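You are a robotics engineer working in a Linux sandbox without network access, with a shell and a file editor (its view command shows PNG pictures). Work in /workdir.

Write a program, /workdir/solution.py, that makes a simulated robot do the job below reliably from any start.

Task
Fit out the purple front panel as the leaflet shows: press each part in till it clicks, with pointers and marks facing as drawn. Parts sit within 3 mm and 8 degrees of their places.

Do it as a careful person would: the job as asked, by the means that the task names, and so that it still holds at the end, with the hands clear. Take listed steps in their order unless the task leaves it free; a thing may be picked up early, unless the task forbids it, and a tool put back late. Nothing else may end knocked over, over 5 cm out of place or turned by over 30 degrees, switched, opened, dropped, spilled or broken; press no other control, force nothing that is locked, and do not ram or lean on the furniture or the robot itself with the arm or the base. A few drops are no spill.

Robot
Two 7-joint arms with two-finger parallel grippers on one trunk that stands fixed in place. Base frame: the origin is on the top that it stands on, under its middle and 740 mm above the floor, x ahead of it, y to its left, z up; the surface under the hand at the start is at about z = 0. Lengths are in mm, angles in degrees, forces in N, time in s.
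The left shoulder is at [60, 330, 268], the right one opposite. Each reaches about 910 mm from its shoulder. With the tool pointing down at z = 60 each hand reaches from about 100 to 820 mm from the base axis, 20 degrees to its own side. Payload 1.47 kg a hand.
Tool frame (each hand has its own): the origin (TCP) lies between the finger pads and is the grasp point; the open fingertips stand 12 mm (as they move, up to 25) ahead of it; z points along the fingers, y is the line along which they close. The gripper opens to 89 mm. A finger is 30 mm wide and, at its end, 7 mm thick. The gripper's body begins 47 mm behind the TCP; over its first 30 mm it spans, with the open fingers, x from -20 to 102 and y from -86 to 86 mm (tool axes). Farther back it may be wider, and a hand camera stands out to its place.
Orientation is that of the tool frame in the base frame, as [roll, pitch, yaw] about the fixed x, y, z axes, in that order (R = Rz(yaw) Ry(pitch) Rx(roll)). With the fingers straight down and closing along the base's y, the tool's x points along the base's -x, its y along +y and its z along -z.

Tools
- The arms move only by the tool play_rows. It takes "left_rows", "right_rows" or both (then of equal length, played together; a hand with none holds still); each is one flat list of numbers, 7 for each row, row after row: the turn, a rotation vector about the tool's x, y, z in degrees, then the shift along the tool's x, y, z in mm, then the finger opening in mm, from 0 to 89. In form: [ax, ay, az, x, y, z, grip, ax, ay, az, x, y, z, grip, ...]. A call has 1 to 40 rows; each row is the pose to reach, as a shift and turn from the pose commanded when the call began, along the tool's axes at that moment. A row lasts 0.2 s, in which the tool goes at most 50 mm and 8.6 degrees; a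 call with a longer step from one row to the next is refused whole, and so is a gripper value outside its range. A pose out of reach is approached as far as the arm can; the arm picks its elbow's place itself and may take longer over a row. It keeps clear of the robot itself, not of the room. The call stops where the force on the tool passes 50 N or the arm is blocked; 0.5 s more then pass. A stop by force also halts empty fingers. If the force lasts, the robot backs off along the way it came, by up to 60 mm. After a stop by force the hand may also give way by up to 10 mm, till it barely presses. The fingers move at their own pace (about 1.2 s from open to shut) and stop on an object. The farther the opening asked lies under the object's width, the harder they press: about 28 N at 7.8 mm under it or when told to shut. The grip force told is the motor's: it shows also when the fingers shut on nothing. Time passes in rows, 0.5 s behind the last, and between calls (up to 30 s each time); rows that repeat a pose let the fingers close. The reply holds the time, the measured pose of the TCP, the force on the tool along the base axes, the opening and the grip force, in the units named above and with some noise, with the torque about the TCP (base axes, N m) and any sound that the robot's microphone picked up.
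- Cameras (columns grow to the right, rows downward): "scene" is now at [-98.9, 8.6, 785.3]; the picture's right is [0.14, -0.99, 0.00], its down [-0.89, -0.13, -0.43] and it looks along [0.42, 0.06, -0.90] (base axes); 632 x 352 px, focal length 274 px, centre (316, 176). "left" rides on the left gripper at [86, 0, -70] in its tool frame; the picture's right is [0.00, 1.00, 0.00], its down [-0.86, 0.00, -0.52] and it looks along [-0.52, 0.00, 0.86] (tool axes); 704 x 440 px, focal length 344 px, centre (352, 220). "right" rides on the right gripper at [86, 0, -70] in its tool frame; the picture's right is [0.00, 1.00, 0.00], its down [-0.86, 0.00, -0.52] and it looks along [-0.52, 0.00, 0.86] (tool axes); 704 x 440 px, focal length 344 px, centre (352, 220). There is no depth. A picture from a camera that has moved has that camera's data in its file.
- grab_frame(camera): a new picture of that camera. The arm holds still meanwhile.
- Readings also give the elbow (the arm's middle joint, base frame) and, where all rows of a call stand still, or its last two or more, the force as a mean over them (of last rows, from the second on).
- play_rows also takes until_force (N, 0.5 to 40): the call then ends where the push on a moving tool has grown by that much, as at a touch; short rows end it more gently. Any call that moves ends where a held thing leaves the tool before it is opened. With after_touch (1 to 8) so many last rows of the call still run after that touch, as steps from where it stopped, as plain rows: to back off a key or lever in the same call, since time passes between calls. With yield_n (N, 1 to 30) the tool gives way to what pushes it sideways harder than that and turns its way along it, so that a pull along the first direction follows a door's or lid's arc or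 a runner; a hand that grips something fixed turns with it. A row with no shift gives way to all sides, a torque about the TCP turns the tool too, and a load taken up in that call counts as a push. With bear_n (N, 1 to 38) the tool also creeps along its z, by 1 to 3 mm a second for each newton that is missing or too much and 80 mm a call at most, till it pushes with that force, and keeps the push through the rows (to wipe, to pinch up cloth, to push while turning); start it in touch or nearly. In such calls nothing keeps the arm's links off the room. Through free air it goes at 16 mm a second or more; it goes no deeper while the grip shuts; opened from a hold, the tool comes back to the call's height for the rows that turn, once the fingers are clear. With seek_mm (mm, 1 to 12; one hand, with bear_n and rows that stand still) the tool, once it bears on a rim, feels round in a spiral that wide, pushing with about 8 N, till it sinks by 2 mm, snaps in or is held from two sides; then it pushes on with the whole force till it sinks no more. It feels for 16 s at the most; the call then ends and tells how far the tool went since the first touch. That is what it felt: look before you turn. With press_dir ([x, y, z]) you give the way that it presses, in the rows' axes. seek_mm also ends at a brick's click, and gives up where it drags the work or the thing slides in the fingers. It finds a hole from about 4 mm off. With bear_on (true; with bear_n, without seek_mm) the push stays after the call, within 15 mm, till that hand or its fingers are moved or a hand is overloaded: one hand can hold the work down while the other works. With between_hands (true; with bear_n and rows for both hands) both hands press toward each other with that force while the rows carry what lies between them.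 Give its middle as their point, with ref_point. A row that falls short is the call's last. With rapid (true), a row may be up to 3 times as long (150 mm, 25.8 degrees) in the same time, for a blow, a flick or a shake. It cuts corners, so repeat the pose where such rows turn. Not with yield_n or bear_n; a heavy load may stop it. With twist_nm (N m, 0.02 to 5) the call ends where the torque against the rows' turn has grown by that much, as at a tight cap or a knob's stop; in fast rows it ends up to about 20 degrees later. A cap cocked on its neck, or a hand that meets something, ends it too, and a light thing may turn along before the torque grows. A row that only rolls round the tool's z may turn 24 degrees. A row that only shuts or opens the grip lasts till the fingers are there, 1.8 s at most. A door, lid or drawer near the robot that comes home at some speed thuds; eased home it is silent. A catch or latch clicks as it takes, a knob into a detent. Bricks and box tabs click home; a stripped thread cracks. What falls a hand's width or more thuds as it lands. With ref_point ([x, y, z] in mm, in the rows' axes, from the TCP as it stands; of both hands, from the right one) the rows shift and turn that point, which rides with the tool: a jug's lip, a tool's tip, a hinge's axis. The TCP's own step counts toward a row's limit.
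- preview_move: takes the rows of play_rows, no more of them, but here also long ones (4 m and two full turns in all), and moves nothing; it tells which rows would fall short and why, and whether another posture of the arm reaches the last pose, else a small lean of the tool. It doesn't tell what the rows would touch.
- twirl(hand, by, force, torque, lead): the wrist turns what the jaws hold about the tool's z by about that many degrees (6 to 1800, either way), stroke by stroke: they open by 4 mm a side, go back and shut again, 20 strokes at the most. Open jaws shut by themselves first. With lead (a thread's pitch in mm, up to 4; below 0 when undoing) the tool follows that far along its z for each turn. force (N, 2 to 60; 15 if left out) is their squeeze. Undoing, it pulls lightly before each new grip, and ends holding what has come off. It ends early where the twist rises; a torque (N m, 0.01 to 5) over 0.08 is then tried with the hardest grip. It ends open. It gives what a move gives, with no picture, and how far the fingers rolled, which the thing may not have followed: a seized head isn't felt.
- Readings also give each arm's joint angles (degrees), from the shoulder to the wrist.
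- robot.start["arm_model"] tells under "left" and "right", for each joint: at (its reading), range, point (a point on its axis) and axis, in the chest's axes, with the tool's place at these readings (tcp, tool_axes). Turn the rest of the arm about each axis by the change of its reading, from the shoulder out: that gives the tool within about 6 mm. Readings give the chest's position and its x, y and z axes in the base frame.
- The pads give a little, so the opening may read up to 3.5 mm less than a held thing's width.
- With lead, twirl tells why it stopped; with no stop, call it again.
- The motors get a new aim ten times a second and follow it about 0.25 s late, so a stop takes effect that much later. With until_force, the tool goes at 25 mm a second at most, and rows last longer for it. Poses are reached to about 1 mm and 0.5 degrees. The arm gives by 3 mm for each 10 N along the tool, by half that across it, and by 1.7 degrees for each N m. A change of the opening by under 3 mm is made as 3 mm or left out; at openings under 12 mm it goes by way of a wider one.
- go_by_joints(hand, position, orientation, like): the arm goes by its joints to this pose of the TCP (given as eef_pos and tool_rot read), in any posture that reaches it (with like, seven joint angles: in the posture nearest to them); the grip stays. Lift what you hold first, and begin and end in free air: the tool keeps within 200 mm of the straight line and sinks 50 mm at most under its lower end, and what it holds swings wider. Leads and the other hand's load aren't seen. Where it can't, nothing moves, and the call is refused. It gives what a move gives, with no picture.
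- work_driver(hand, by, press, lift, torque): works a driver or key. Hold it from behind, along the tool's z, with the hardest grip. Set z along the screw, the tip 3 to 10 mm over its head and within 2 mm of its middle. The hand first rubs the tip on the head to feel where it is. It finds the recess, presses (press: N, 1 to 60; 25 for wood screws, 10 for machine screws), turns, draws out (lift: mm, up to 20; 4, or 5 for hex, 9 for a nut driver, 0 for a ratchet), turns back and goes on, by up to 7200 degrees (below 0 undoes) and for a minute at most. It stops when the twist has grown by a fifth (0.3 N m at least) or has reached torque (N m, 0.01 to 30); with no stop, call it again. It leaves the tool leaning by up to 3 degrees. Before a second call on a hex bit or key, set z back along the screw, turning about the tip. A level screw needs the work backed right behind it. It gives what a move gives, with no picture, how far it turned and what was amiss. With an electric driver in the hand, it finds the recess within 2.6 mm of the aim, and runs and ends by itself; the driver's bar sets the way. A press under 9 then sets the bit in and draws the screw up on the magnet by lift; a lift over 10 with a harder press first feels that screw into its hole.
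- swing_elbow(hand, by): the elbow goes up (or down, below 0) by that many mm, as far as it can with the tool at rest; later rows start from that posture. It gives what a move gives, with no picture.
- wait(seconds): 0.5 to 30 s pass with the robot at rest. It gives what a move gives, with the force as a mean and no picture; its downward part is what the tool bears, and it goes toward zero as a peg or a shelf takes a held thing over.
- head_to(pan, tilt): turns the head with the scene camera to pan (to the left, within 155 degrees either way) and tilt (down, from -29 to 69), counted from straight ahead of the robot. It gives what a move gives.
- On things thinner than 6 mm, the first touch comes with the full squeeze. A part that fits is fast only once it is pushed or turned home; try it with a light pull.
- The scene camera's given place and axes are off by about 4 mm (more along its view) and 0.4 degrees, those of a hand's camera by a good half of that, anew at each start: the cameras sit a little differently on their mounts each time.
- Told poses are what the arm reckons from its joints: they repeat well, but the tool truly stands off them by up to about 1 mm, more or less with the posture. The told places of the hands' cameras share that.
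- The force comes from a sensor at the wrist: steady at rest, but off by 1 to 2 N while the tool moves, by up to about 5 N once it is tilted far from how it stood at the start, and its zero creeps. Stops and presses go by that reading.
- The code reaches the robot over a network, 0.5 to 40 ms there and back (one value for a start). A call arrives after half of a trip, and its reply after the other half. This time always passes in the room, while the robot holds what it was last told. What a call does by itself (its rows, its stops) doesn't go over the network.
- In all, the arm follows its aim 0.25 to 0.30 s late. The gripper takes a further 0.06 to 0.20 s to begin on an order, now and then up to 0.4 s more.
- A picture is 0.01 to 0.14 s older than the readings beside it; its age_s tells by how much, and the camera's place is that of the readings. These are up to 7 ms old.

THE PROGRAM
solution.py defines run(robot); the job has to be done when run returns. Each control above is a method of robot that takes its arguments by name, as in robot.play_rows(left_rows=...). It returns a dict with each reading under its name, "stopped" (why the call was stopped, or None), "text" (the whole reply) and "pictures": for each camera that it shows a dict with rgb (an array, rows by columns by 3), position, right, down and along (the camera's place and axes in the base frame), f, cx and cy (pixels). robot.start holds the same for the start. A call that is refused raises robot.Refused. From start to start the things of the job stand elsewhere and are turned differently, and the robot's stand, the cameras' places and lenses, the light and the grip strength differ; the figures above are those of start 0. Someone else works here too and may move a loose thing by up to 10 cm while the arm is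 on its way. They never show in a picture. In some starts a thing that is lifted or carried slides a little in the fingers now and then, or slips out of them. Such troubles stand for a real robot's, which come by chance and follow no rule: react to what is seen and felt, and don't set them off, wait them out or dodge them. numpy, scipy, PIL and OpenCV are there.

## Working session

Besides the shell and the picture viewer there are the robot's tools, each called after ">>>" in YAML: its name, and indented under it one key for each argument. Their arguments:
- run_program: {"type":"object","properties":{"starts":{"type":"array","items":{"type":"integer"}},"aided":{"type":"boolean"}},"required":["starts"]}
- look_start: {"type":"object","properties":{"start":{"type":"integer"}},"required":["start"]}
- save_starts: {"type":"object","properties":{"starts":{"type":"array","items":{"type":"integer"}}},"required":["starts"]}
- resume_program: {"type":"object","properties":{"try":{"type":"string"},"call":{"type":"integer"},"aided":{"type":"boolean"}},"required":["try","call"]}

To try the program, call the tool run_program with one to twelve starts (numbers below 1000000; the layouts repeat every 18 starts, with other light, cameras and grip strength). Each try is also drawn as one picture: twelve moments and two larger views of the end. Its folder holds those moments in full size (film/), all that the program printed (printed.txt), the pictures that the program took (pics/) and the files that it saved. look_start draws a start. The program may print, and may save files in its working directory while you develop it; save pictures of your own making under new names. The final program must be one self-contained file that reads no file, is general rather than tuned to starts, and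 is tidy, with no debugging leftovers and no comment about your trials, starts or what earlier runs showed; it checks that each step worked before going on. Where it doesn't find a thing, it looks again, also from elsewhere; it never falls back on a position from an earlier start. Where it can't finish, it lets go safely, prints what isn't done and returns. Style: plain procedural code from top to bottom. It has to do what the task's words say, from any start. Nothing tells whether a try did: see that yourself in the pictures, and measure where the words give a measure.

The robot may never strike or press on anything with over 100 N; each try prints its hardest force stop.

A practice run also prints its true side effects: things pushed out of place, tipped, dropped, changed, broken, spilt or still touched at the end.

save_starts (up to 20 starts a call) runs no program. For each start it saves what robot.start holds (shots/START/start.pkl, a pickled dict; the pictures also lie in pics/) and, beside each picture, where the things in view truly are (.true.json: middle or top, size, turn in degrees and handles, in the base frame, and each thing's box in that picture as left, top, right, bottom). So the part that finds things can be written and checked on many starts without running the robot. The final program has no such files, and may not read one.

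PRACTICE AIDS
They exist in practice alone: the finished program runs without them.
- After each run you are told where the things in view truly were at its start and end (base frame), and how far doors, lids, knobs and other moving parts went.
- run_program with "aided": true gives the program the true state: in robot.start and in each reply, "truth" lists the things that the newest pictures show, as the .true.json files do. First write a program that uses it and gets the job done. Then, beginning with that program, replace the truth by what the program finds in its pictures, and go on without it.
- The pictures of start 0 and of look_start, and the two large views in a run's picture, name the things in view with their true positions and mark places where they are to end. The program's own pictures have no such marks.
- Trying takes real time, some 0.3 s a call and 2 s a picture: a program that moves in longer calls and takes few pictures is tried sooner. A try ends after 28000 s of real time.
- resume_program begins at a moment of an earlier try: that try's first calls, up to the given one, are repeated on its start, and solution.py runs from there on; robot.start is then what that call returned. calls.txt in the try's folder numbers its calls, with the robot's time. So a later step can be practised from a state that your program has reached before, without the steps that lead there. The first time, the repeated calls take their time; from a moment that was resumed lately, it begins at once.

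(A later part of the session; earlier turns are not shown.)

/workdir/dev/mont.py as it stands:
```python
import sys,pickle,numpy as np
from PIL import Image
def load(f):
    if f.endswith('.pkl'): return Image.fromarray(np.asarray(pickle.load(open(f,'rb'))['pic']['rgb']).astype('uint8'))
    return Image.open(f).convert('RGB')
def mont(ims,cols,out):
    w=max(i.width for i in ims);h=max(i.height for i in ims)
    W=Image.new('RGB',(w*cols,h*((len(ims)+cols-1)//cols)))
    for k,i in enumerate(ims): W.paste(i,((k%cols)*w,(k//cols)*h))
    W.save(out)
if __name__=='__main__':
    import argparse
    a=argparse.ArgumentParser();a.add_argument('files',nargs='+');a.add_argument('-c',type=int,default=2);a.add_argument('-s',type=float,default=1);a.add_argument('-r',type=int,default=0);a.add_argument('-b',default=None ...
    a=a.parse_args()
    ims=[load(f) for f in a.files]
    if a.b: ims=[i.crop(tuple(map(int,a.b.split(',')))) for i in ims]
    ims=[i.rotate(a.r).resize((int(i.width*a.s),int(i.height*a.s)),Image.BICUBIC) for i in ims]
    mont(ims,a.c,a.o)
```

```bash
cd /workdir && cat src/c_motion.py
```

```text
# ---------------------------------------------------------------- room to move

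def box(frame, length, width, low, high, x=0, y=0, rounded=False):
    half = np.array([length, width, high - low]) / 2
    return frame[0], carry(frame, [x, y, (low + high) / 2]), half, half[0] * rounded


def obstacles(hand, without=()):
    """All that a hand has to keep clear of, as boxes and drums."""
    ground = level_frame(0, 0, 0, 0)
    boxes = [box(ground, 104, 104, 0, 55, rounded=True), box(ground, 110, 70, 0, 900, -8)]
    for side, (x, y) in SHOULDER.items():
        boxes += [box(ground, 128, 128, 0, 14, x, y, True), box(ground, 116, 116, 0, 330, x, y, True)]
        if side != hand:
            boxes.append(box(ground, 260, 260, 170, 600, x, y, True))
    if "leaflet" in JOB:
        sheet = JOB["leaflet"][0] @ turn("y", LEAFLET_LEAN), JOB["leaflet"][1]
        boxes.append(box(sheet, 186, LEAFLET_WIDTH + 10, -20, LEAFLET_SLANT + 5, 90))
    if "panel" in JOB:
        boxes += [box(JOB["panel"], 254, 184, -FACE, -12), box(JOB["panel"], 230, 160, -FACE, 0)]
        boxes += [box(seat(name), 12, 12, -5, PARTS[name]["travel"], rounded=True) for name in PARTS if "knob" in name]
    for name, frame in {**JOB["loose"], **{name: seat(name) for name in JOB["fitted"]}}.items():
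        length, width, height = PARTS[name]["size"]
        if name not in without:
            boxes.append(box(frame, length, width, 0, height, rounded=is_round(name)))
    return boxes


def room(points, boxes):
    """The least distance between a cloud of points and the obstacles."""
    least = np.inf
    low, high = points.min(0), points.max(0)
    for rotation, centre, half, radius in boxes:
        if np.linalg.norm(centre - np.clip(centre, low, high)) - np.linalg.norm(half) < least:
            x, y, z = (abs((points - centre) @ rotation) - half + (radius, radius, 0)).T
            flat = np.hypot(x.clip(0), y.clip(0)) + np.maximum(x, y).clip(max=0) - radius
            least = min(least, (np.hypot(flat.clip(0), z.clip(0)) + np.maximum(flat, z).clip(max=0)).min())
    return least


@functools.lru_cache(None)
def gripper_points(opening):
    """Points on the fingers, the gripper's body and the camera, in the tool's frame."""
    tip, half = fingertip(opening), opening / 2
    points = [(x, side * (half + share * thickness), tip - back)
              for back, thickness in ((0, 7), (8, 7), (15, 11), (26, 11), (37, 30), (55, 42))
              for x in np.linspace(-15, 15, 5) for side in (-1, 1) for share in (0, .5, 1)]
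    points += itertools.product((-22, 0, 22), np.linspace(-1, 1, 7) * max(half + 44, 66), (-45, -77))
    points += itertools.product(np.linspace(30, 106, 5), np.linspace(-50, 50, 5), (-45, -100))
    return np.vstack([points] + [disc(48, z)[::2] for z in (-77, -130, -190, -247)])


def gripper_room(pose, opening, boxes):
    return room(carry(tool_frame(pose), gripper_points(opening)), boxes)


def polar(hand, pose):
    """The wrist's distance and direction from the shoulder, and its roll, which has its stop at 0 and 360."""
    offset = carry(tool_frame(pose), FLANGE)[:2] - SHOULDER[hand]
    return np.linalg.norm(offset), bearing(offset), SIDE[hand] * (pose[3] - bearing(offset)) % 360


def strain(hand, pose):
    """0 for a pose that the arm takes with ease, 1 at the limit of what it can do."""
    distance, direction, roll = polar(hand, pose)
    stretch = np.hypot(distance - 76, carry(tool_frame(pose), FLANGE)[2] - 268)
    return max(ramp(distance - 35 * ramp(roll, 260, 310), 230, 185), ramp(stretch, 500, 615),
               ramp(abs(roll - 180), 135, 166), ramp(abs(direction), 100, 140))


def effort(hand, pose):
    """About how many seconds the way to a pose takes."""
    now = tool_pose(hand)
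    _, direction, roll = np.subtract(polar(hand, pose), polar(hand, now))
    return max(np.linalg.norm(pose[:3] - now[:3]) / 220, abs(direction + SIDE[hand] * roll) / 40)


# ---------------------------------------------------------------- moving

def tool_pose(hand):
    rotation, origin = tool(hand)
    return np.array([*origin, bearing(rotation[:, 1]) - 90, bearing([-rotation[2, 2], rotation[2, 0]])])


def shifted(pose, x=0, y=0, z=0):
    return pose + (x, y, z, 0, 0)


def sweep(hand, start, end):
    """Poses from start to end: straight where that is possible, around the shoulder and never past the roll's stop."""
    first, last = polar(hand, start), polar(hand, end)
    share = np.linspace(0, 1, 60)
    distance, direction, roll = np.linspace(first, last, 60).T
    angle = np.radians(abs(last[1] - first[1])) + 1e-6
    straight = np.sin(angle) / (np.sin((1 - share) * angle) / first[0] + np.sin(share * angle) / last[0])
    distance = np.maximum(straight if angle < 2.8 else distance, np.minimum(distance, 250))
    poses = np.linspace(start, end, 60)
    poses[:, 3] = direction + SIDE[hand] * roll
    places = distance * np.exp(1j * np.radians(direction))
    places += FLANGE[2] * np.sin(np.radians(poses[:, 4])) * np.exp(1j * np.radians(poses[:, 3]))
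    poses[:, :2] = SHOULDER[hand] + np.c_[places.real, places.imag]
    return poses


def in_steps(poses, step):
    """A path as rows of at most so many mm and 8 degrees."""
    moves = np.diff(poses, axis=0)
    rows = np.r_[0, np.cumsum(np.maximum(np.linalg.norm(moves[:, :3], axis=1) / step, np.hypot(*moves[:, 3:].T) / 8) + 1e-6)]
    marks = np.linspace(0, rows[-1], int(rows[-1]) + 2)[1:]
    return np.array([np.interp(marks, rows, column) for column in np.transpose(poses)]).T


def route(hand, goal, opening):
    """A free way to a pose: up, across, if need be by way of the lane between mast and leaflet, and down."""
    points, boxes = gripper_points(opening), obstacles(hand)
    if holds(hand):
        points = np.vstack([points, corners(JOB["held"]["name"], JOB["held"]["frame"])])
    ends = [tool_pose(hand), goal]
    tops = [shifted(end, z=max(0, CRUISE - carry(tool_frame(end), points)[:, 2].min())) for end in ends]
    needed = min(10, *(room(carry(tool_frame(top), points), boxes) - 1 for top in tops))
    lane = JOB["leaflet"][1][0] / 2 + 30 if "leaflet" in JOB else 300
    for pull, rise in ((0, 0), (0, 15), (50, 15), (100, 20), (160, 30), (100, 120), (250, 220)):
        vias = [shifted(top, x=np.clip(lane - top[0], -pull, pull), z=min(rise, max(0, 330 - top[2]))) for top in tops]
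        for via, top in zip(vias, tops):
            roll = polar(hand, top)[2] + wrap(polar(hand, via)[2] - polar(hand, top)[2])
            via[3] += SIDE[hand] * (np.clip(roll, 14, 346) - roll)
        stops = [ends[0], tops[0], *vias, tops[1], ends[1]]
        legs = [sweep(hand, start, end) for start, end in zip(stops, stops[1:])]
        clouds = [carry(tool_frame(pose), points) for pose in in_steps(np.vstack(legs[1:-1]), 15)]
        if all(cloud[:, 2].min() > CRUISE - 20 and room(cloud, boxes) >= needed for cloud in clouds):
            return np.vstack(legs)
    raise OutOfReach("there is no free way")


def as_rows(hand, poses, opening):
    rotation, origin = tool(hand)
    rows, last = [], np.zeros(3)
    for frame in map(tool_frame, poses):
        short = Rotation.from_matrix(rotation.T @ frame[0]).as_rotvec(degrees=True)
        long = short * (1 - 360 / max(np.linalg.norm(short), 1e-6))
        last = long if np.linalg.norm(short - last) > 180 else short
        rows += [*last, *(frame[1] - origin) @ rotation, opening]
    return {f"{hand}_rows": [float(value) for value in rows]}


def in_reach(hand, poses, opening):
    return f"{hand} hand would fall short" not in call("preview_move", **as_rows(hand, poses, opening))


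def holds(hand):
    return JOB["held"] is not None and JOB["held"]["hand"] == hand


def held_frame():
    return chain(tool(JOB["held"]["hand"]), JOB["held"]["frame"])


def set_grip(hand, opening):
    JOB["grip"][hand] = opening
    call("play_rows", **{f"{hand}_rows": [0, 0, 0, 0, 0, 0, float(opening)]})
    return reading(hand, "width")


def play(hand, poses, **options):
    """Plays poses as rows and tells why they stopped, if they did; notices when a held part is lost."""
    stopped = call("play_rows", **as_rows(hand, poses, JOB["grip"][hand]), **options)["stopped"]
    if holds(hand) and ("left the tool" in str(stopped) or reading(hand, "width") < JOB["held"]["width"] - 4):
        if set_grip(hand, SHUT) < 6:
            name = JOB["held"]["name"]
            JOB["last seen"][name], JOB["held"] = held_frame()[1], None
            lose(name)
            raise Setback("it slipped out of the fingers")
    return stopped


def follow(hand, path, step):
    poses = in_steps(path, step)
    for stretch in np.array_split(poses, len(poses) // 22 + 1):
        stopped = play(hand, stretch)
        if stopped or np.linalg.norm(tool(hand)[1] - stretch[-1][:3]) > 15:
            raise Setback(f"the {hand} arm did not get there ({stopped or 'out of reach'})")


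def straight_to(hand, goal):
    now = tool_pose(hand)
    now[3] = goal[3] + wrap(now[3] - goal[3])
    return np.array([now, goal])


def settle(hand, goal, within=.4):
    """Goes straight to a pose near by, and corrects what error is left."""
    for _ in range(3):
        path = straight_to(hand, goal)
        if abs(path[0] - goal).max() > within:
            follow(hand, path, 25)


def feel(hand, goal, force=4, step=2):
    """Goes gently towards a pose; tells whether something was touched on the way."""
    poses = in_steps(straight_to(hand, goal), step)
    return any(play(hand, stretch, until_force=force) for stretch in np.array_split(poses, len(poses) // 40 + 1))


def travel(hand, goal, opening=None, onward=()):
    """Takes a hand to a pose, the other one being parked first; the onward poses must be in reach too."""
    for other in JOB["at work"] - {hand}:
        park(other)
    width = round(float(reading(hand, "width")))
    opening = width if opening is None else opening
    path = route(hand, goal, min(width, opening))
    if not in_reach(hand, [*in_steps(path, 45)[::-3][::-1][-36:], *onward], opening):
        raise OutOfReach(f"the {hand} arm cannot get there")
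    JOB["at work"].add(hand)
    if opening < width - 3:
        set_grip(hand, opening)
    follow(hand, path, 25 if holds(hand) else 45)
    if abs(reading(hand, "joint angles")[4]) > 25 + abs(goal[4]):
        call("swing_elbow", hand=hand, by=150)
    if opening > width + 3:
        set_grip(hand, opening)


def count_alike(hand, pose, earlier):
    """How many of the earlier (hand, pose) pairs are nearly this one."""
    return sum(hand == other and np.abs([*(pose - old)[:3] / 3, *wrap(pose - old)[3:]]).max() < 16 for other, old in earlier)


def travel_to_any(choices):
    """Takes the first of the choices (hand, goal, opening, onward) that proves to be in reach; gives its number."""
    failed = []
    for number, (hand, goal, *rest) in enumerate(choices):
        if len(failed) < 16 and not count_alike(hand, goal, failed):
            try:
                travel(hand, goal, *rest)
                return number
            except OutOfReach:
                failed.append((hand, goal))
    raise OutOfReach("no hand has the room and the reach for it")


def hover_shut(choices, height):
    """Brings shut fingers over the cheapest of the choices (cost, hand, pose) in reach; gives its hand and pose."""
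    choices = sorted(choices, key=lambda choice: choice[0])
    _, hand, pose = choices[travel_to_any([(hand, shifted(pose, z=height), SHUT, [pose]) for _, hand, pose in choices])]
    settle(hand, shifted(pose, z=height), .8)
    return hand, pose


def park(hand):
    """Swings an arm out to its side and untwists it there."""
    x, y = SHOULDER[hand] + (70, 370 * SIDE[hand])
    poses = [np.array([x, y, 320, yaw, 0]) for yaw in range(0, 360, 20)]
    travel_to_any([(hand, pose) for pose in sorted(poses, key=lambda pose: effort(hand, pose) + 50 * strain(hand, pose))])
    call("go_by_joints", hand=hand, position=reading(hand, "eef_pos").tolist(), orientation=reading(hand, "tool_rot").tolist(),
         like=[*RESTING_JOINTS, float(polar(hand, tool_pose(hand))[2] - 180)])
    JOB["at work"].remove(hand)
```

```bash
cd /workdir && cat src/d_job.py
```

```text
# ---------------------------------------------------------------- looking around

def look(hand):
    """Takes a picture and brings the map of the loose parts up to date."""
    view = take_view(hand)
    if holds(hand):
        view["fingers"] += [("unknown", corners(JOB["held"]["name"], held_frame()))]
    note_parts(view)
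    return view


def lose(name):
    """Notes that a part is no longer where it was, and that it may have tumbled."""
    JOB["loose"].pop(name, None)
    JOB["tumbled"].add(name)


def note_parts(view):
    for name, frame in list(JOB["loose"].items()):
        if is_gone(view, name, frame):
            lose(name)
    for name, (frame, quality) in find_parts(view).items():
        if not (JOB["held"] and JOB["held"]["name"] == name) and (name not in JOB["loose"] or quality > .7):
            if np.linalg.norm(frame[1] - JOB["loose"].get(name, frame)[1]) > 12:
                JOB["tumbled"].add(name)
            JOB["loose"][name], JOB["last seen"][name] = frame, frame[1]


def go_to_see(point, distance, hands=SIDE, yaw=None):
    """Points a hand's camera at a place, if possible looking along the given yaw; tells which hand."""
    sight = CAMERA + distance * turn("y", -21)[:, 2]
    choices = []
    for hand in hands:
        boxes = obstacles(hand)
        for angles in itertools.product(range(0, 360, 15), (0, 20, -15)):
            pose = np.array([*(point - tool_frame([0, 0, 0, *angles])[0] @ sight), *angles])
            if strain(hand, pose) < .8 and gripper_room(pose, OPEN, boxes) > 25:
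                cost = effort(hand, pose) + 4 * strain(hand, pose) + abs(pose[4]) / 5 + 4 * (hand not in JOB["at work"])
                choices.append((cost + (0 if yaw is None else abs(wrap(pose[3] - yaw)) / 6), hand, pose))
    choices.sort(key=lambda choice: choice[0])
    return choices[travel_to_any([(hand, pose, OPEN) for _, hand, pose in choices])][1]


def find_workplace():
    """Finds the panel and the leaflet with the scene camera."""
    for pan, tilt in ((None, None), (0, 58), (30, 55), (-30, 55), (0, 42)):
        if pan is not None:
            call("head_to", pan=pan, tilt=tilt)
        view = make_view(call("grab_frame", camera="scene")["pictures"]["scene"])
        if find_panel(view) and find_leaflet(view):
            return
    raise Setback("the panel or its leaflet is not to be seen")


def calibrate(hand):
    """Measures a hand's camera against the panel, and surveys that hand's side of the bench."""
    centre = JOB["panel"][1]
    JOB["mount"][hand], views = np.zeros(6), []
    for roll in (60, 180, 300):
        go_to_see(centre, 250, [hand], bearing(centre[:2] - SHOULDER[hand]) + SIDE[hand] * roll)
        views.append(take_view(hand))
    mount, panel, quality = fit_mount(views)
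    if quality < .6:
        raise Setback(f"the {hand} camera does not show the panel clearly")
    JOB["mount"][hand], JOB["panel"] = mount, panel
    views = [remount(view, mount) for view in views]
    measure_leaflet(views)
    for view in views:
        note_parts(view)
    look(go_to_see(centre + (-20, 250 * SIDE[hand], -FACE), 400, [hand], -90 * SIDE[hand]))


def search(name):
    """Looks for a part, first around where it was last seen, then all over the bench from changing sides."""
    last = JOB["last seen"].get(name)
    spots = [JOB["panel"][1] + (x, y, -FACE) for y in (0, 190, 370, -190, -370) for x in (130, -170)]
    if last is not None:
        spots = [last * (1, 1, 0)] * 3 + sorted(spots, key=lambda spot: np.linalg.norm(spot - last))
    for number, spot in enumerate(spots * 2):
        if name in JOB["loose"]:
            return
        if number == len(spots):
            JOB["tumbled"].add(name)
        try:
            view = look(go_to_see(spot, 330, yaw=None if number == 0 else 110 * number))
        except OutOfReach:
            continue
        if name not in JOB["loose"] and np.linalg.norm((spot - seat(name)[1])[:2]) < 40:
            frame = seen_in_seat(view, name)
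            if frame:
                JOB["loose"][name] = frame
    if name not in JOB["loose"]:
        raise Lost("it is nowhere to be seen")


def locate(name):
    """A loose part's frame; one that may have tumbled is looked at from three sides."""
    search(name)
    frame = JOB["loose"][name]
    if name in JOB["tumbled"]:
        views, hands, yaw = [], SIDE, None
        for _ in range(3):
            hand = go_to_see(middle(name, frame), 200, hands, yaw)
            views.append(take_view(hand))
            hands, yaw = [hand], tool_pose(hand)[3] + 110
        frame = study_part(views, name, frame)
        if frame is None:
            lose(name)
            raise Setback("it is not where it seemed to be")
        if lean(frame) < 8:
            floor = 0 if frame[1][2] < 5 else frame[1][2]
            frame = fit_upright(views, name, level_frame(*frame[1][:2], floor, heading(frame)))[0]
            JOB["tumbled"].remove(name)
        JOB["loose"][name] = frame
    return frame


# ---------------------------------------------------------------- picking up and putting aside

def grip_sides(name, frame):
    """The ways in which the fingers can close on a part: the yaw, the width, and whether they meet its ends."""
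    size, axes = PARTS[name]["size"], frame[0].T
    if is_round(name):
        if abs(axes[2][2]) > .97:
            return [(yaw, size[0], False) for yaw in range(0, 360, 15)]
        axes = [np.cross(axes[2], UP), UP, axes[2]]
    return [(bearing(axes[i]) + side, size[i], i == 2) for i in range(3) for side in (-90, 90)
            if abs(axes[i][2]) < .6 and size[i] < 70]


def righting_pitch(name, frame, yaw, pitch):
    """The pitch that would set a part so gripped upright, or on its side if it is upside down; None if none does."""
    tilt = bearing((turn("z", -yaw) @ frame[0][:, 2])[[2, 0]])
    if abs(tilt) < 115:
        wanted, slack = pitch - tilt, 10 if "cap" in name or "lamp" in name else 15
    else:
        wanted, slack = pitch + (96 if pitch < 20 else -96), 14
    end = np.clip(wanted, *PITCH_RANGE)
    return end if abs(wanted - end) < slack else None


def grips(name, frame, offsets):
    """Ways to grip a part: the pose, the width, the righting pitch, and how far off its middle the pads are."""
    part, floor = PARTS[name], floor_at(middle(name, frame))
    head, points = np.mean(part["head"]), corners(name, frame)
    for (yaw, width, by_ends), pitch, offset in itertools.product(grip_sides(name, frame), PITCHES, offsets):
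        end = None if by_ends else righting_pitch(name, frame, yaw, pitch)
        axes, later = (tool_frame([0, 0, 0, yaw, angle])[0] for angle in (pitch, pitch if end is None else end))
        origin = middle(name, frame) if by_ends else carry(frame, [0, 0, head])
        origin = origin + axes @ (offset, 0, head - part["tips"] - fingertip(width))
        for up, ground in ((axes @ later[2], (points @ axes @ later[2]).min()), (UP, max(points[:, 2].min(), floor))):
            tips = carry((axes, origin), rect(30, width, fingertip(width)))
            origin = origin + up * max(0, ground + 2.2 - (tips @ up).min())
        if fingertip(width) - carry(inverse((axes, origin)), carry(frame, [0, 0, head]))[2] > -5:
            yield np.array([*origin, yaw, pitch]), width, end, offset


def squaring_turn(name, frame, closing):
    """The turn, as a vector, with which fingers that close along a line lay a part flat against their pads."""
    local = closing @ frame[0]
    face = frame[0] @ (local * ((1, 1, 0) if is_round(name) and abs(local[2]) < .7 else abs(local) == abs(local).max()))
    return np.degrees(np.cross(face / np.linalg.norm(face), closing))


def seat_pose(name, held, yaw):
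    """The tool's pose, at about this yaw, in which a part so held sits in its seat."""
    yaw += misturn(name, chain(tool_frame([0, 0, 0, yaw, 0]), held))
    return np.array([*(seat(name)[1] - tool_frame([0, 0, 0, yaw, 0])[0] @ held[1]), yaw, 0])


def tightness(gap):
    return 40 / gap - 3 if gap < 13 else 0


def ways_to_seat(hand, name, held, width, start):
    """The poses in which a hand can fit a part so held, with their costs, the best first."""
    boxes, ways = obstacles(hand, [name]), []
    for yaw in range(0, 360, PARTS[name]["repeat"] or 30):
        pose = seat_pose(name, held, yaw)
        sunk = FACE + fingertip(width) - pose[2]
        gap = gripper_room(shifted(pose, z=max(0, sunk + 6)), width + RELEASE, boxes)
        hardship = max(strain(hand, pose), strain(hand, shifted(pose, z=60)))
        if gap > .5 and hardship < 1:
            roll = abs(polar(hand, pose)[2] - polar(hand, start)[2])
            ways.append((tightness(gap) + 8 * hardship + roll / 60, pose))
    return sorted(ways, key=lambda way: way[0])


def plan_grips(name, frame, offsets=(0,)):
    """The possible grips, the best first: to fit the part, else to stand it elsewhere, else only to lay it elsewhere."""
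    plans, boxes = [], {hand: obstacles(hand, [name]) for hand in SIDE}
    for (pose, width, end, offset), hand in itertools.product(grips(name, frame, offsets), SIDE):
        if strain(hand, pose) >= 1:
            continue
        gaps = {spare: gripper_room(pose, width + spare, boxes[hand]) for spare in (16, 11, 6)}
        spare = max(gaps, key=lambda spare: min(gaps[spare], spare / 2) + spare / 100)
        if gaps[spare] < 1:
            continue
        ways = pose[4] == 0 and lean(frame) < 1 and ways_to_seat(hand, name, chain(inverse(tool_frame(pose)), frame), width, pose)
        cost = ways[0][0] if ways else (40 if end is not None else 80) + abs(pose[4]) / 4
        cost += 2 * np.linalg.norm(squaring_turn(name, frame, tool_frame(pose)[0][:, 1]))
        cost += tightness(min(gaps[spare], spare)) + 8 * strain(hand, pose) + effort(hand, pose) / 2 + abs(offset)
        cost += polar(hand, pose)[0] / 150 + 25 * count_alike(hand, pose, JOB["grips tried"])
        plans.append(dict(cost=cost, hand=hand, pose=pose, width=width, opening=width + spare, direct=bool(ways),
                          end=pose[4] if end is None else end))
    return sorted(plans, key=lambda plan: plan["cost"])


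def drag_free(name, frame):
    """Draws a part that the fingers cannot get around towards the open, with their shut tips on top of it."""
    points, centre = corners(name, frame), middle(name, frame)
    ways = [30 * turn("z", yaw)[:, 0] for yaw in range(0, 360, 30)]
    ways = [way for way in ways if floor_at(centre + way) == floor_at(centre)
            and room(np.vstack([points + way / 2, points + way]) + 2 * UP, obstacles("left", [name])) > 0]
    way = max(ways, key=lambda way: len(plan_grips(name, (frame[0], frame[1] + way))), default=np.zeros(3))
    choices = []
    for hand, *angles in itertools.product(SIDE, range(0, 360, 15), (0, -25, 25, 45)):
        pose = np.r_[(*centre[:2], points[:, 2].max()) - carry(tool_frame([0, 0, 0, *angles]), fingertip(SHUT) * UP), angles]
        gap = min(gripper_room(end, SHUT, obstacles(hand, [name])) for end in (pose, shifted(pose, *way)))
        if strain(hand, pose) < 1 and gap > 1:
            cost = tightness(gap) + 8 * strain(hand, pose) + abs(pose[4]) / 3 + abs(wrap(pose[3] - bearing(way), 180)) / 15
            choices.append((cost, hand, pose))
    hand, pose = hover_shut(choices, 15)
    if feel(hand, shifted(pose, z=-8), 2):
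        play(hand, np.linspace(tool_pose(hand), shifted(tool_pose(hand), *way), 11), bear_n=3)
    settle(hand, shifted(tool_pose(hand), z=30), 3)
    lose(name)


def approach(name, frame):
    """Brings open fingers over a part, following it with the camera; gives the grip and the part's frame."""
    plans = plan_grips(name, frame)
    if len(plans) < 40:
        plans = plan_grips(name, frame, (0, -9, 9))
    try:
        plan = plans[travel_to_any([(p["hand"], shifted(p["pose"], z=100), p["opening"], [p["pose"]]) for p in plans])]
    except OutOfReach:
        drag_free(name, frame)
        raise
    hand = plan["hand"]
    JOB["grips tried"].append((hand, plan["pose"]))
    for height, leeway in ((100, 9), (36, 3)):
        settle(hand, shifted(plan["pose"], z=height), 3)
        seen = track_part(look(hand), name, frame)
        if seen is None or np.linalg.norm(middle(name, seen) - middle(name, frame)) > leeway:
            lose(name)
            raise Setback("it is not where it was")
        JOB["loose"][name] = seen
        twist = 0 if is_round(name) else Rotation.from_matrix(seen[0] @ frame[0].T).as_rotvec(degrees=True)[2]
        if lean(frame) < 1 and abs(wrap(misturn(name, seen) - misturn(name, frame), PARTS[name]["repeat"] or 360)) > 20:
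            JOB["grips tried"].pop()
            raise Setback("it faces another way than it seemed to")
        plan["pose"] = plan["pose"] + (*(middle(name, seen) - middle(name, frame))[:2], 0, twist, 0)
        frame = seen
        if gripper_room(plan["pose"], plan["opening"], obstacles(hand, [name])) < .3:
            raise Setback("something is in the fingers' way")
    settle(hand, shifted(plan["pose"], z=36), .8)
    if not in_reach(hand, [plan["pose"]], plan["opening"]):
        raise Setback("the hand cannot get down to it")
    return plan, frame


def pick_up(name, frame):
    """Grips a part and measures how it sits in the fingers; tells whether it can be fitted from this grip."""
    plan, frame = approach(name, frame)
    hand, pose = plan["hand"], plan["pose"]
    if feel(hand, pose, step=4):
        if tool(hand)[1][2] > pose[2] + 3:
            lose(name)
            settle(hand, shifted(pose, z=45), 3)
            raise Setback("the fingers met something on their way down")
        pose[2] = tool(hand)[1][2] + 1.5
    settle(hand, pose, .8)
    if abs(set_grip(hand, SHUT) - plan["width"]) > 4:
        lose(name)
        set_grip(hand, plan["opening"])
        settle(hand, shifted(pose, z=45), 3)
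        raise Setback("the fingers did not close on it properly")
    del JOB["loose"][name]
    axes = tool(hand)[0]
    frame = frame[0], frame[1] - axes[:, 1] * carry(inverse(tool(hand)), middle(name, frame))[1]
    if plan["direct"]:
        view = take_view(hand)
        starts = [frame, turned(frame, 180)] if name == "rocker switch" else [frame]
        fits = [fit_part([view], name, start, [2, 1, .05, .05, .05, 2], axes, True, (7, 4, 3, 2, 2)) for start in starts]
        frame = max(fits, key=lambda fit: fit[1])[0]
    frame = about_middle(name, spin(squaring_turn(name, frame, axes[:, 1])) @ frame[0], middle(name, frame))
    JOB["held"] = dict(name=name, hand=hand, frame=chain(inverse(tool(hand)), frame), width=plan["width"], pitch=plan["end"])
    return plan["direct"]


def free_places():
    """Poses in which the held part would rest on the bench with room all around it, the best first."""
    name, hand, held, pitch = (JOB["held"][key] for key in ("name", "hand", "frame", "pitch"))
    boxes, places = obstacles(hand), []
    for x, y in itertools.product(range(-160, 121, 40), range(-340, 341, 40)):
        spot = JOB["panel"][1] + (x, y, -FACE)
        space = min(room(spot[None] + (0, 0, 10), boxes) - max(PARTS[name]["size"]) / 2, 70)
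        if space < 25 or min(np.linalg.norm(spot[:2] - shoulder) for shoulder in SHOULDER.values()) < 230:
            continue
        for yaw in range(0, 360, 20):
            frame = chain(tool_frame([0, 0, 0, yaw, pitch]), held)
            pose = np.array([*(spot - middle(name, frame))[:2], -corners(name, frame)[:, 2].min(), yaw, pitch])
            if strain(hand, pose) < .8 and gripper_room(pose, JOB["held"]["width"] + 16, boxes) > 10:
                cost = effort(hand, pose) / 2 + 5 * strain(hand, pose) - space / 10
                places.append((cost + later_trouble(hand, name, chain(tool_frame(pose), held), boxes), pose))
    return [pose for _, pose in sorted(places, key=lambda place: place[0])]


def later_trouble(hand, name, frame, boxes):
    """How awkward it would be to take up a part that rests like this; a lying one is righted from its head's side."""
    if lean(frame) < 25:
        return abs(misturn(name, frame)) / 40
    pose = np.array([*middle(name, frame) + 20 * UP, bearing(-frame[0][:, 2]), PITCH_RANGE[0]])
    return 20 * strain(hand, pose) + 20 * (gripper_room(pose, OPEN, boxes) < 10)


def let_go(spare):
    """Opens the fingers and lifts them off the part."""
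    hand, width = JOB["held"]["hand"], JOB["held"]["width"]
    JOB["held"] = None
    set_grip(hand, width + spare)
    settle(hand, shifted(tool_pose(hand), z=34), 3)


def put_aside():
    """Sets the held part down on a free place, to be picked up anew."""
    name, hand = JOB["held"]["name"], JOB["held"]["hand"]
    places = free_places()
    pose = places[travel_to_any([(hand, shifted(pose, z=CRUISE), None, [pose]) for pose in places])]
    look(hand)
    boxes = obstacles(hand)
    if min(room(corners(name, chain(tool_frame(pose), JOB["held"]["frame"])), boxes),
           gripper_room(pose, JOB["held"]["width"] + 16, boxes)) < 5:
        raise Setback("the place to set it down is not free")
    settle(hand, shifted(pose, z=30), 3)
    feel(hand, shifted(pose, z=-5), 3)
    frame = held_frame()
    if lean(frame) > 3:
        JOB["tumbled"].add(name)
    else:
        frame = level_frame(*frame[1][:2], 0, heading(frame))
    JOB["loose"][name], JOB["last seen"][name] = frame, frame[1]
    let_go(16)


# ---------------------------------------------------------------- fitting

def clicks():
    return JOB["heard"]["snap"] - JOB["heard"]["pop"]


def aim_at_seat():
    """Measures the panel, and a knob's pointer, from where the hand is; gives the pose that seats the held part."""
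    name, hand = JOB["held"]["name"], JOB["held"]["hand"]
    view = take_view(hand)
    measure_panel(view, [("unknown", corners(name, held_frame()))])
    if "knob" in name:
        JOB["held"]["frame"] = chain(inverse(tool(hand)), read_pointer(view, name, held_frame(), tool(hand)[0]))
    pose = seat_pose(name, JOB["held"]["frame"], tool_pose(hand)[3])
    if not 6 < polar(hand, tool_pose(hand))[2] + SIDE[hand] * wrap(pose[3] - tool_pose(hand)[3]) < 354:
        raise Setback("it has turned too far in the fingers")
    return pose


def push(hand, wanted, forces):
    """Pushes down harder step by step till the click is heard, giving way to side forces, and eases off."""
    aim = tool(hand)[1]
    inward = (SHOULDER[hand] - aim[:2]) / np.linalg.norm(SHOULDER[hand] - aim[:2])
    for force in forces:
        felt = reading(hand, "force")
        down = np.clip((force - felt[2]) / 1.8, 0, 6)
        step = [*np.clip(felt[:2] / 4, -3, 3) + .35 * down * inward, -down]
        aim = aim + step
        if play(hand, [shifted(tool_pose(hand), *step)]):
            return
        if clicks() >= wanted:
            break
    play(hand, [shifted(tool_pose(hand), *(tool(hand)[1] - aim))])


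def press_top(name, wanted):
    """Presses with the tips of the shut fingers on a part that sits in its place."""
    choices = []
    for hand, yaw in itertools.product(SIDE, range(0, 360, 15 if is_round(name) else 90)):
        place, top = seat(name)[1], corners(name, seat(name))[:, 2].max()
        if name == "rocker switch":
            # Its top slopes: the edge of the fingertips is to meet it over the middle.
            place, top = carry(seat(name), [1 - abs(turn("z", yaw)[:2, 0]) @ (15, 7), 0, 0]), top - 3
        pose = np.array([*place[:2], top + fingertip(SHUT), heading(JOB["panel"]) + yaw, 0])
        if strain(hand, pose) < 1 and gripper_room(pose, SHUT, obstacles(hand, [name])) > 2:
            choices.append((effort(hand, pose) + 3 * strain(hand, pose) + 20 * (hand not in JOB["at work"]), hand, pose))
    hand, pose = hover_shut(choices, PARTS[name]["travel"] + 4)
    if feel(hand, shifted(pose, z=-4)):
        JOB["pressed"].add(name)
        push(hand, wanted, (9, 14, 18, 22, 22, 26, 26, 30, 30, 34, 34, 34))
    settle(hand, shifted(tool_pose(hand), z=25), 3)


def is_fast(hand):
    """Tries the gripped part with a light pull."""
    start = tool_pose(hand)
    play(hand, [shifted(start, z=3)] * 4)
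    pull = -reading(hand, "force")[2]
    play(hand, [start])
    return pull > 1.2


def insert(wanted):
    """Sets the held part into its place, pushes it as far as the grip allows, and lets go."""
    held = JOB["held"]
    name, hand, stroke = held["name"], held["hand"], PARTS[held["name"]]["travel"]
    poses = [pose for _, pose in ways_to_seat(hand, name, held["frame"], held["width"], tool_pose(hand))]
    travel_to_any([(hand, shifted(pose, z=stroke + 14), None, [pose]) for pose in poses])
    pose = aim_at_seat()
    settle(hand, shifted(pose, z=stroke + 9))

    def has_entered():
        return clicks() >= wanted or tool(hand)[1][2] < pose[2] + stroke - 2.5

    feel(hand, shifted(pose, z=-2))
    if not has_entered():
        play(hand, [tool_pose(hand)] * 2, bear_n=8, seek_mm=4)
    if "knob" in name and clicks() < wanted:
        pose = aim_at_seat()
        if abs(misturn(name, held_frame())) > 2:
            follow(hand, straight_to(hand, np.r_[pose[:2], tool(hand)[1][2] + 1, pose[3:]]), 25)
            feel(hand, shifted(pose, z=-2))
    if not has_entered():
        raise Setback("it does not go into its place")
    if clicks() < wanted and PARTS[name]["tips"] + PARTS[name]["seat"][2] > 0:
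        push(hand, wanted, (9, 14, 17, 19, 21, 21))
    JOB["last seen"][name] = seat(name)[1]
    let_go(RELEASE)


def sits_in_place(name, frame):
    """Whether a loose part has got into its own place, facing the right way."""
    off = frame[1] - seat(name)[1]
    return lean(frame) < 1 and np.hypot(*off[:2]) < 4 and off[2] < PARTS[name]["travel"] - 3 and abs(misturn(name, frame)) < 4


def bring_to_place(name, wanted):
    """Gets a part from wherever it is into its place; one that sits there and will not click is taken out first."""
    frame = locate(name)
    pressed = name in JOB["pressed"]
    if sits_in_place(name, frame) and not pressed:
        return
    direct = pick_up(name, frame)
    JOB["pressed"].discard(name)
    if pressed and floor_at(frame[1]) and is_fast(JOB["held"]["hand"]):
        JOB["heard"]["snap"] += wanted - clicks()
        let_go(RELEASE)
    elif direct:
        insert(wanted)
    else:
        raise Setback("it needs another grip")


def fit(name):
    """One try at fitting a part; an earlier part that was heard to pop out is pressed in again."""
    wanted = len(JOB["fitted"]) + 1
    if JOB["held"] and clicks() >= wanted:
        let_go(RELEASE)
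    if JOB["held"]:
        put_aside()
    if clicks() < wanted:
        bring_to_place(name, wanted)
    for part in [name, name] + (JOB["fitted"][::-1] if JOB["heard"]["pop"] else []):
        if clicks() < wanted:
            press_top(part, wanted)
    if clicks() < wanted:
        lose(name)
        raise Setback("it has not clicked")
    JOB["loose"].pop(name, None)
    JOB["fitted"].append(name)


def attempt(tries, step, *arguments):
    """Tries a step till it works; tells whether it did."""
    for _ in range(tries):
        try:
            step(*arguments)
            return True
        except (Setback, JOB["robot"].Refused) as trouble:
            print(step.__name__.replace("_", " "), *arguments, "-", trouble)
            if isinstance(trouble, Lost):
                break
    return False


def run(robot):
    JOB.clear()
    JOB.update({"robot": robot, "reading": robot.start, "heard": {"snap": 0, "pop": 0}, "held": None,
                "at work": set(), "grip": dict.fromkeys(SIDE, OPEN), "mount": dict.fromkeys(SIDE, np.zeros(6)),
                "loose": {}, "last seen": {}, "tumbled": set(), "grips tried": [], "pressed": set(), "fitted": []})
    ready = (all(attempt(3, park, hand) for hand in SIDE) and attempt(2, find_workplace)
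             and all(attempt(3, calibrate, hand) for hand in SIDE))
    for name in PARTS:
        ready = ready and attempt(20, fit, name)
    if JOB["held"]:
        attempt(4, put_aside)
    for hand in list(JOB["at work"]):
        attempt(3, park, hand)
    missing = [name for name in PARTS if name not in JOB["fitted"]]
    print("Not fitted: " + ", ".join(missing) if missing else "All parts have clicked into their places.")
```

```bash
cd /workdir && cat dev/ed.py dev/debug.py dev/drops.py dev/summ.py dev/show.sh; ls dev; ls
```

```text
def sub(f,a,b):
    f='/workdir/'+f
    s=open(f).read(); assert s.count(a)==1,(f,a,s.count(a)); open(f,'w').write(s.replace(a,b))
A,B,C,D='src/a_model.py','src/b_vision.py','src/c_motion.py','src/d_job.py'


# ======================= DEV ONLY
import pickle, time, os
np.set_printoptions(suppress=True, linewidth=220, precision=1)
LOG = open('log.txt', 'w', buffering=1); NC = [0]; T0 = time.time()
def log(*a): print('%4d %6.1f' % (NC[0], JOB['reading'].get('clock', 0)), *a, file=LOG)
_call = call
def call(control, **kw):
    r = _call(control, **kw); NC[0] += 1
    h = kw.get('hand') or ('left' if 'left_rows' in kw else 'right')
    if control == 'grab_frame':
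        pic = dict(r['pictures'][kw['camera']]); pic['rgb'] = cv2.imencode('.png', np.asarray(pic['rgb'], np.uint8))[1]
        job = {k: v for k, v in JOB.items() if k != 'robot'}; job['reading'] = {k: v for k, v in JOB['reading'].items() if k not in ('pictures', 'arm_model', 'text')}
        pickle.dump(dict(pic=pic, cam=kw['camera'], truth=r.get('truth'), job=job), open('v%04d.pkl' % NC[0], 'wb')); log('    picture', kw['camera'])
    elif control == 'preview_move':
        if f'{h} hand would fall short' in r: log('    PREVIEW', len(kw[h + '_rows']) // 7, r['text'][:400].replace('\n', ' '))
    else:
        ex = {k: v for k, v in kw.items() if not k.endswith('rows') and k != 'hand'}
        if ex or r.get('heard') or r.get('stopped') or VERBOSE[0]:
            log('    ', control[:5], h[0], len(kw.get(h + '_rows', [])) // 7, ex or '', tool_pose(h), 'F', reading(h, 'force'), 'w', r[h + '_width'], r.get('heard') or '', (r['stopped'] or '').split('): ')[-1][:60].replace('the force on the tool changed by as much as was asked', 'TOUCH').split('; the')[0], reading(h, 'joint angles').round() if control != 'play_rows' else '')
    return r
VERBOSE = [0]
def traced(f, show, verbose=0):
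    def g(*a, **k):
        VERBOSE[0] += verbose
        try: r = f(*a, **k)
        except Exception as e: log(' ', f.__name__, 'RAISED', repr(e)); raise
        finally: VERBOSE[0] -= verbose
        log(' ', f.__name__, *show(r, *a, **k)); return r
    g.__name__ = f.__name__
    return g
def fr(f): return None if f is None else '%s h%.1f l%.0f' % (f[1], heading(f), lean(f))
travel = traced(travel, lambda r, h, *a, **k: (h, tool_pose(h), 'q', reading(h, 'joint angles').round()))
find_parts = traced(find_parts, lambda r, v: ['%s %s q%.2f;' % (n, fr(f), q) for n, (f, q) in r.items()])
track_part = traced(track_part, lambda r, v, n, f: (n, fr(r)))
study_part = traced(study_part, lambda r, v, n, c: (n, fr(r)))
plan_grips = traced(plan_grips, lambda r, n, *a: (n, len(r), [list(p.values()) for p in r[:1]]))
pick_up = traced(pick_up, lambda r, n, f: (n, r, fr(held_frame()), 'in hand', JOB['held']['frame'][1], 'w', reading(JOB['held']['hand'], 'width'), reading(JOB['held']['hand'], 'grip_force')))
aim_at_seat = traced(aim_at_seat, lambda r: (r, 'panel', fr(JOB['panel']), 'part', fr(held_frame())))
measure_panel = traced(measure_panel, lambda r, *a: (r,))
calibrate = traced(calibrate, lambda r, h: (h, JOB['mount'][h], fr(JOB['panel']), fr(JOB['leaflet']), 'missing', [n for n in PARTS if n not in JOB['loose']]))
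push = traced(push, lambda r, *a: (), 1)
fit = traced(fit, lambda r, n: (n, 'DONE', 'real %.0f' % (time.time() - T0)))
put_aside = traced(put_aside, lambda r: ())
drag_free = traced(drag_free, lambda r, n, f: (n,), 0)
seen_in_seat = traced(seen_in_seat, lambda r, v, n: (n, fr(r)))


# ======================= DEV ONLY: lets every part fall once, to exercise the recovery
RNG = np.random.default_rng(int(time.time() * 1e6) % 2 ** 31); DROPPED = set(); _insert = insert
def insert(wanted):
    held = JOB['held']; name, hand = held['name'], held['hand']
    if name in DROPPED: return _insert(wanted)
    DROPPED.add(name); now = tool_pose(hand); goal = ways_to_seat(hand, name, held['frame'], held['width'], now)[0][1]
    if RNG.random() < .3: travel(hand, shifted(goal, *RNG.normal(size=2) * 1.2, PARTS[name]['travel'] + 12)); kind = 'seat'
    else:
        opts = []
        for _ in range(60):
            p = sweep(hand, now, goal)[RNG.integers(60)]; p[2] = 112; p[4] = RNG.choice([0, 0, -25, 30, 50, 65])
            if strain(hand, p) < .9 and gripper_room(p, 60, obstacles(hand)) > 10: opts.append((hand, p))
        travel_to_any(opts); kind = 'way'
    JOB['last seen'][name] = held_frame()[1]; JOB['held'] = None; set_grip(hand, held['width'] + 16); lose(name)
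    raise Setback('DROP' + kind)
_attempt = attempt
def attempt(tries, step, *a): return _attempt(tries, step, *a) or step is fit
_print = print
def print(*a, **k):
    if k or a[0] != 'fit': _print(*a, **k)
import sys,glob,re
SH={'it needs another':'re','it slipped':'SLIP','no hand has':'NOHAND','it is not where it was':'moved','it is not where it seemed':'SEEMED','the fingers did not':'NOCLOSE','the fingers met':'MET','it faces':'FACES','it has not clicked':'NOCLICK','it does not go':'NOGO','something is in':'INWAY','DROPway':'Dw','DROPseat':'Ds'}
for run in sorted(sum((glob.glob('/workdir/runs/'+a) for a in sys.argv[1:]),[])):
    out=[];cur=''
    for l in open(run+'/log.txt'):
        l=re.sub(r'\s+',' ',l)
        if 'seek_mm' in l: cur+='S'
        if ' snap' in l:
            f=re.search(r'F \[([^\]]*)\] w ([\d.]+)',l); cur+='%s%.0f'%('t' if float(f[2])<3 else 'g',float(f[1].split()[2]))
        for w in ('pop','thud','crack'):
            if ' '+w in l: cur+='!'+w
        if 'PREVIEW' in l: cur+='p'
        if 'drag_free' in l: cur+='DRAG,'
        if 'study_part' in l: cur+=l.split()[-1]+','
        if 'RAISED' in l and ' fit ' in l:
            m=re.search(r"\(.(.*)",l)[1]; k=next((v for a,v in SH.items() if m.startswith(a)),m[:60]); cur+=k+('@'+l.split()[0] if k not in('re',) else '')+','
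        if 'DONE' in l: out.append(''.join(w[0] for w in l.split('fit ')[1].split()[:2]).upper()+':'+cur); cur=''
        if 'calibrate' in l and cur: out.append('cal:'+cur); cur=''
    print(run.split('/')[-1],' '.join(out),cur)
#!/bin/sh
sed 's/  */ /g; s/np.float64//g; s/array//g' /workdir/runs/$1/log.txt | awk -v a=$2 -v b=$3 '$1>=a && $1<=b' | grep -v "picture\|go_by\|swing${4:+\|$4}" | cut -c1-${W:-190}
base.py
build.sh
debug.py
drops.py
ed.py
geo.py
lib.py
mc.py
mont.py
nudge1.pkl
show.sh
summ.py
t1.py
t10.py
t11.py
t12.py
t13.py
t14.py
t15.py
t16.py
t17.py
t18.py
t19.py
t2.py
t20.py
t21.py
t22.py
t23.py
t24.py
t25.py
t26.py
t27.py
t28.py
t29.py
t3.py
t30.py
t4.py
t5.py
t6.py
t7.py
t8.py
t9.py
u.py
dev
pics
runs
shots
solution.py
src
start0
```

```bash
cd /workdir && cat dev/lib.py dev/t29.py; ls runs | tail -30
```

```text
import sys,glob,pickle,time,json,os,numpy as np
from PIL import Image
np.set_printoptions(suppress=True,linewidth=220,precision=2)
exec(compile(''.join(open(f).read() for f in sorted(glob.glob('/workdir/src/*.py'))),'sol','exec'))
from mont import mont
NM={'red socket':'red cable socket','black socket':'black cable socket','yellow lamp':'yellow pilot lamp','green lamp':'green pilot lamp','red cap':'red dust cap','black cap':'black dust cap'}
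def tn(n): return NM.get(n,n)
def overlay(view,solids,wanted=None,box=None,s=3):
    E=model_edges(view,solids,range(len(solids)) if wanted is None else wanted); p=edge_pixels(view,solids,E)
    if box is None: box=(int(p[:,0].min()-15),int(p[:,1].min()-15),int(p[:,0].max()+15),int(p[:,1].max()+15))
    im=Image.fromarray(np.clip(view['rgb'],0,255).astype('uint8')).crop(box); im=np.array(im.resize((int(im.width*s),int(im.height*s)),Image.BICUBIC))
    for q in ((p-box[:2]+.5)*s-.5).round().astype(int):
        if 0<=q[0]<im.shape[1] and 0<=q[1]<im.shape[0]: im[q[1],q[0]]=(0,255,255)
    return Image.fromarray(im[::-1,::-1])
def load(run,n):
    run=glob.glob(f'/workdir/runs/{run}')[0]
    d=pickle.load(open(f'{run}/v{int(n):04d}.pkl','rb')); JOB.clear(); JOB.update(d['job']); d['pic']['rgb']=cv2.imdecode(d['pic']['rgb'],1); h=d['cam']
    v=make_view(d['pic']) if h=='scene' else make_view({**d['pic'],'position':carry(tool(h),CAMERA)},JOB['mount'][h],finger_solids(tool(h),reading(h,'width')))
    return v,h,{t['name']:t for t in d['truth'] or []}
def sheet(ims,c,out='/workdir/pics/m.png'):
    W,H=max(i.width for i in ims),max(i.height for i in ims); M=Image.new('RGB',(W*c,H*((len(ims)+c-1)//c)))
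    for i,im in enumerate(ims): M.paste(im,(i%c*W,i//c*H))
    M.save(out)
def pics(pattern):
    for f in sorted(glob.glob(f'/workdir/runs/{pattern}/v*.pkl')):
        yield f.split('/')[-2],int(f[-8:-4]),pickle.load(open(f,'rb'))
def logged(pattern,word):
    for f in sorted(glob.glob(f'/workdir/runs/{pattern}/log.txt')):
        for l in open(f):
            if word in l and 'RAISED' not in l and os.path.exists(f[:-7]+'v%04d.pkl'%int(l.split()[0])): yield f.split('/')[-2],int(l.split()[0]),l
def true_frame(n,T):
    t=T[tn(n)]; return level_frame(*t['centre'][:2],t['centre'][2]-PARTS[n]['size'][2]/2 if t['centre'][2]>20 else 0,t['yaw']+90)
def study_views(run,c):
    run=glob.glob(f'/workdir/runs/{run}')[0].split('/')[-1]
    cs=[k for k in sorted(int(f[-8:-4]) for f in glob.glob(f'/workdir/runs/{run}/v*.pkl')) if k<=int(c)][-3:]
    out=[load(run,k) for k in cs]; T={}
    for o in out: T.update(o[2])
    return [o[0] for o in out],T
def crop(v,n,f,size=200,mm=None):
    p=project(v,middle(n,f)).astype(int); r=int((mm or max(PARTS[n]['size'])*.6+12)*344/np.linalg.norm(f[1]-v['frame'][1]))
    return overlay(v,part_solids(v,n,f),None,(p[0]-r,p[1]-r,p[0]+r,p[1]+r),size/2/r)
from lib import *
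import re
n=0
for run,c,l in logged(sys.argv[1],'study_part'):
    name=' '.join(l.split()[3:5]); d=pickle.load(open(f'/workdir/runs/{run}/v{c:04d}.pkl','rb')); T={t['name']:t for t in d['truth']}; t=T.get(tn(name)); n+=1
    if t is None or 'None' in l or abs(t.get('tilt',0)-float(l.split()[-1][1:]))>7: print(run,re.sub(r'\s+',' ',l),t and (t['centre'],t['tilt']))
print(n)
008_start22
008_start4
009_start4
010_start10
011_start10
012_start1
012_start2
013_start1
014_start3
014_start4
014_start5
014_start6
014_start7
014_start8
015_start7
016_start10
016_start11
016_start12
016_start13
016_start14
016_start15
016_start16
016_start17
016_start18
016_start9
017_start14
018_start19
018_start20
018_start21
018_start22
```

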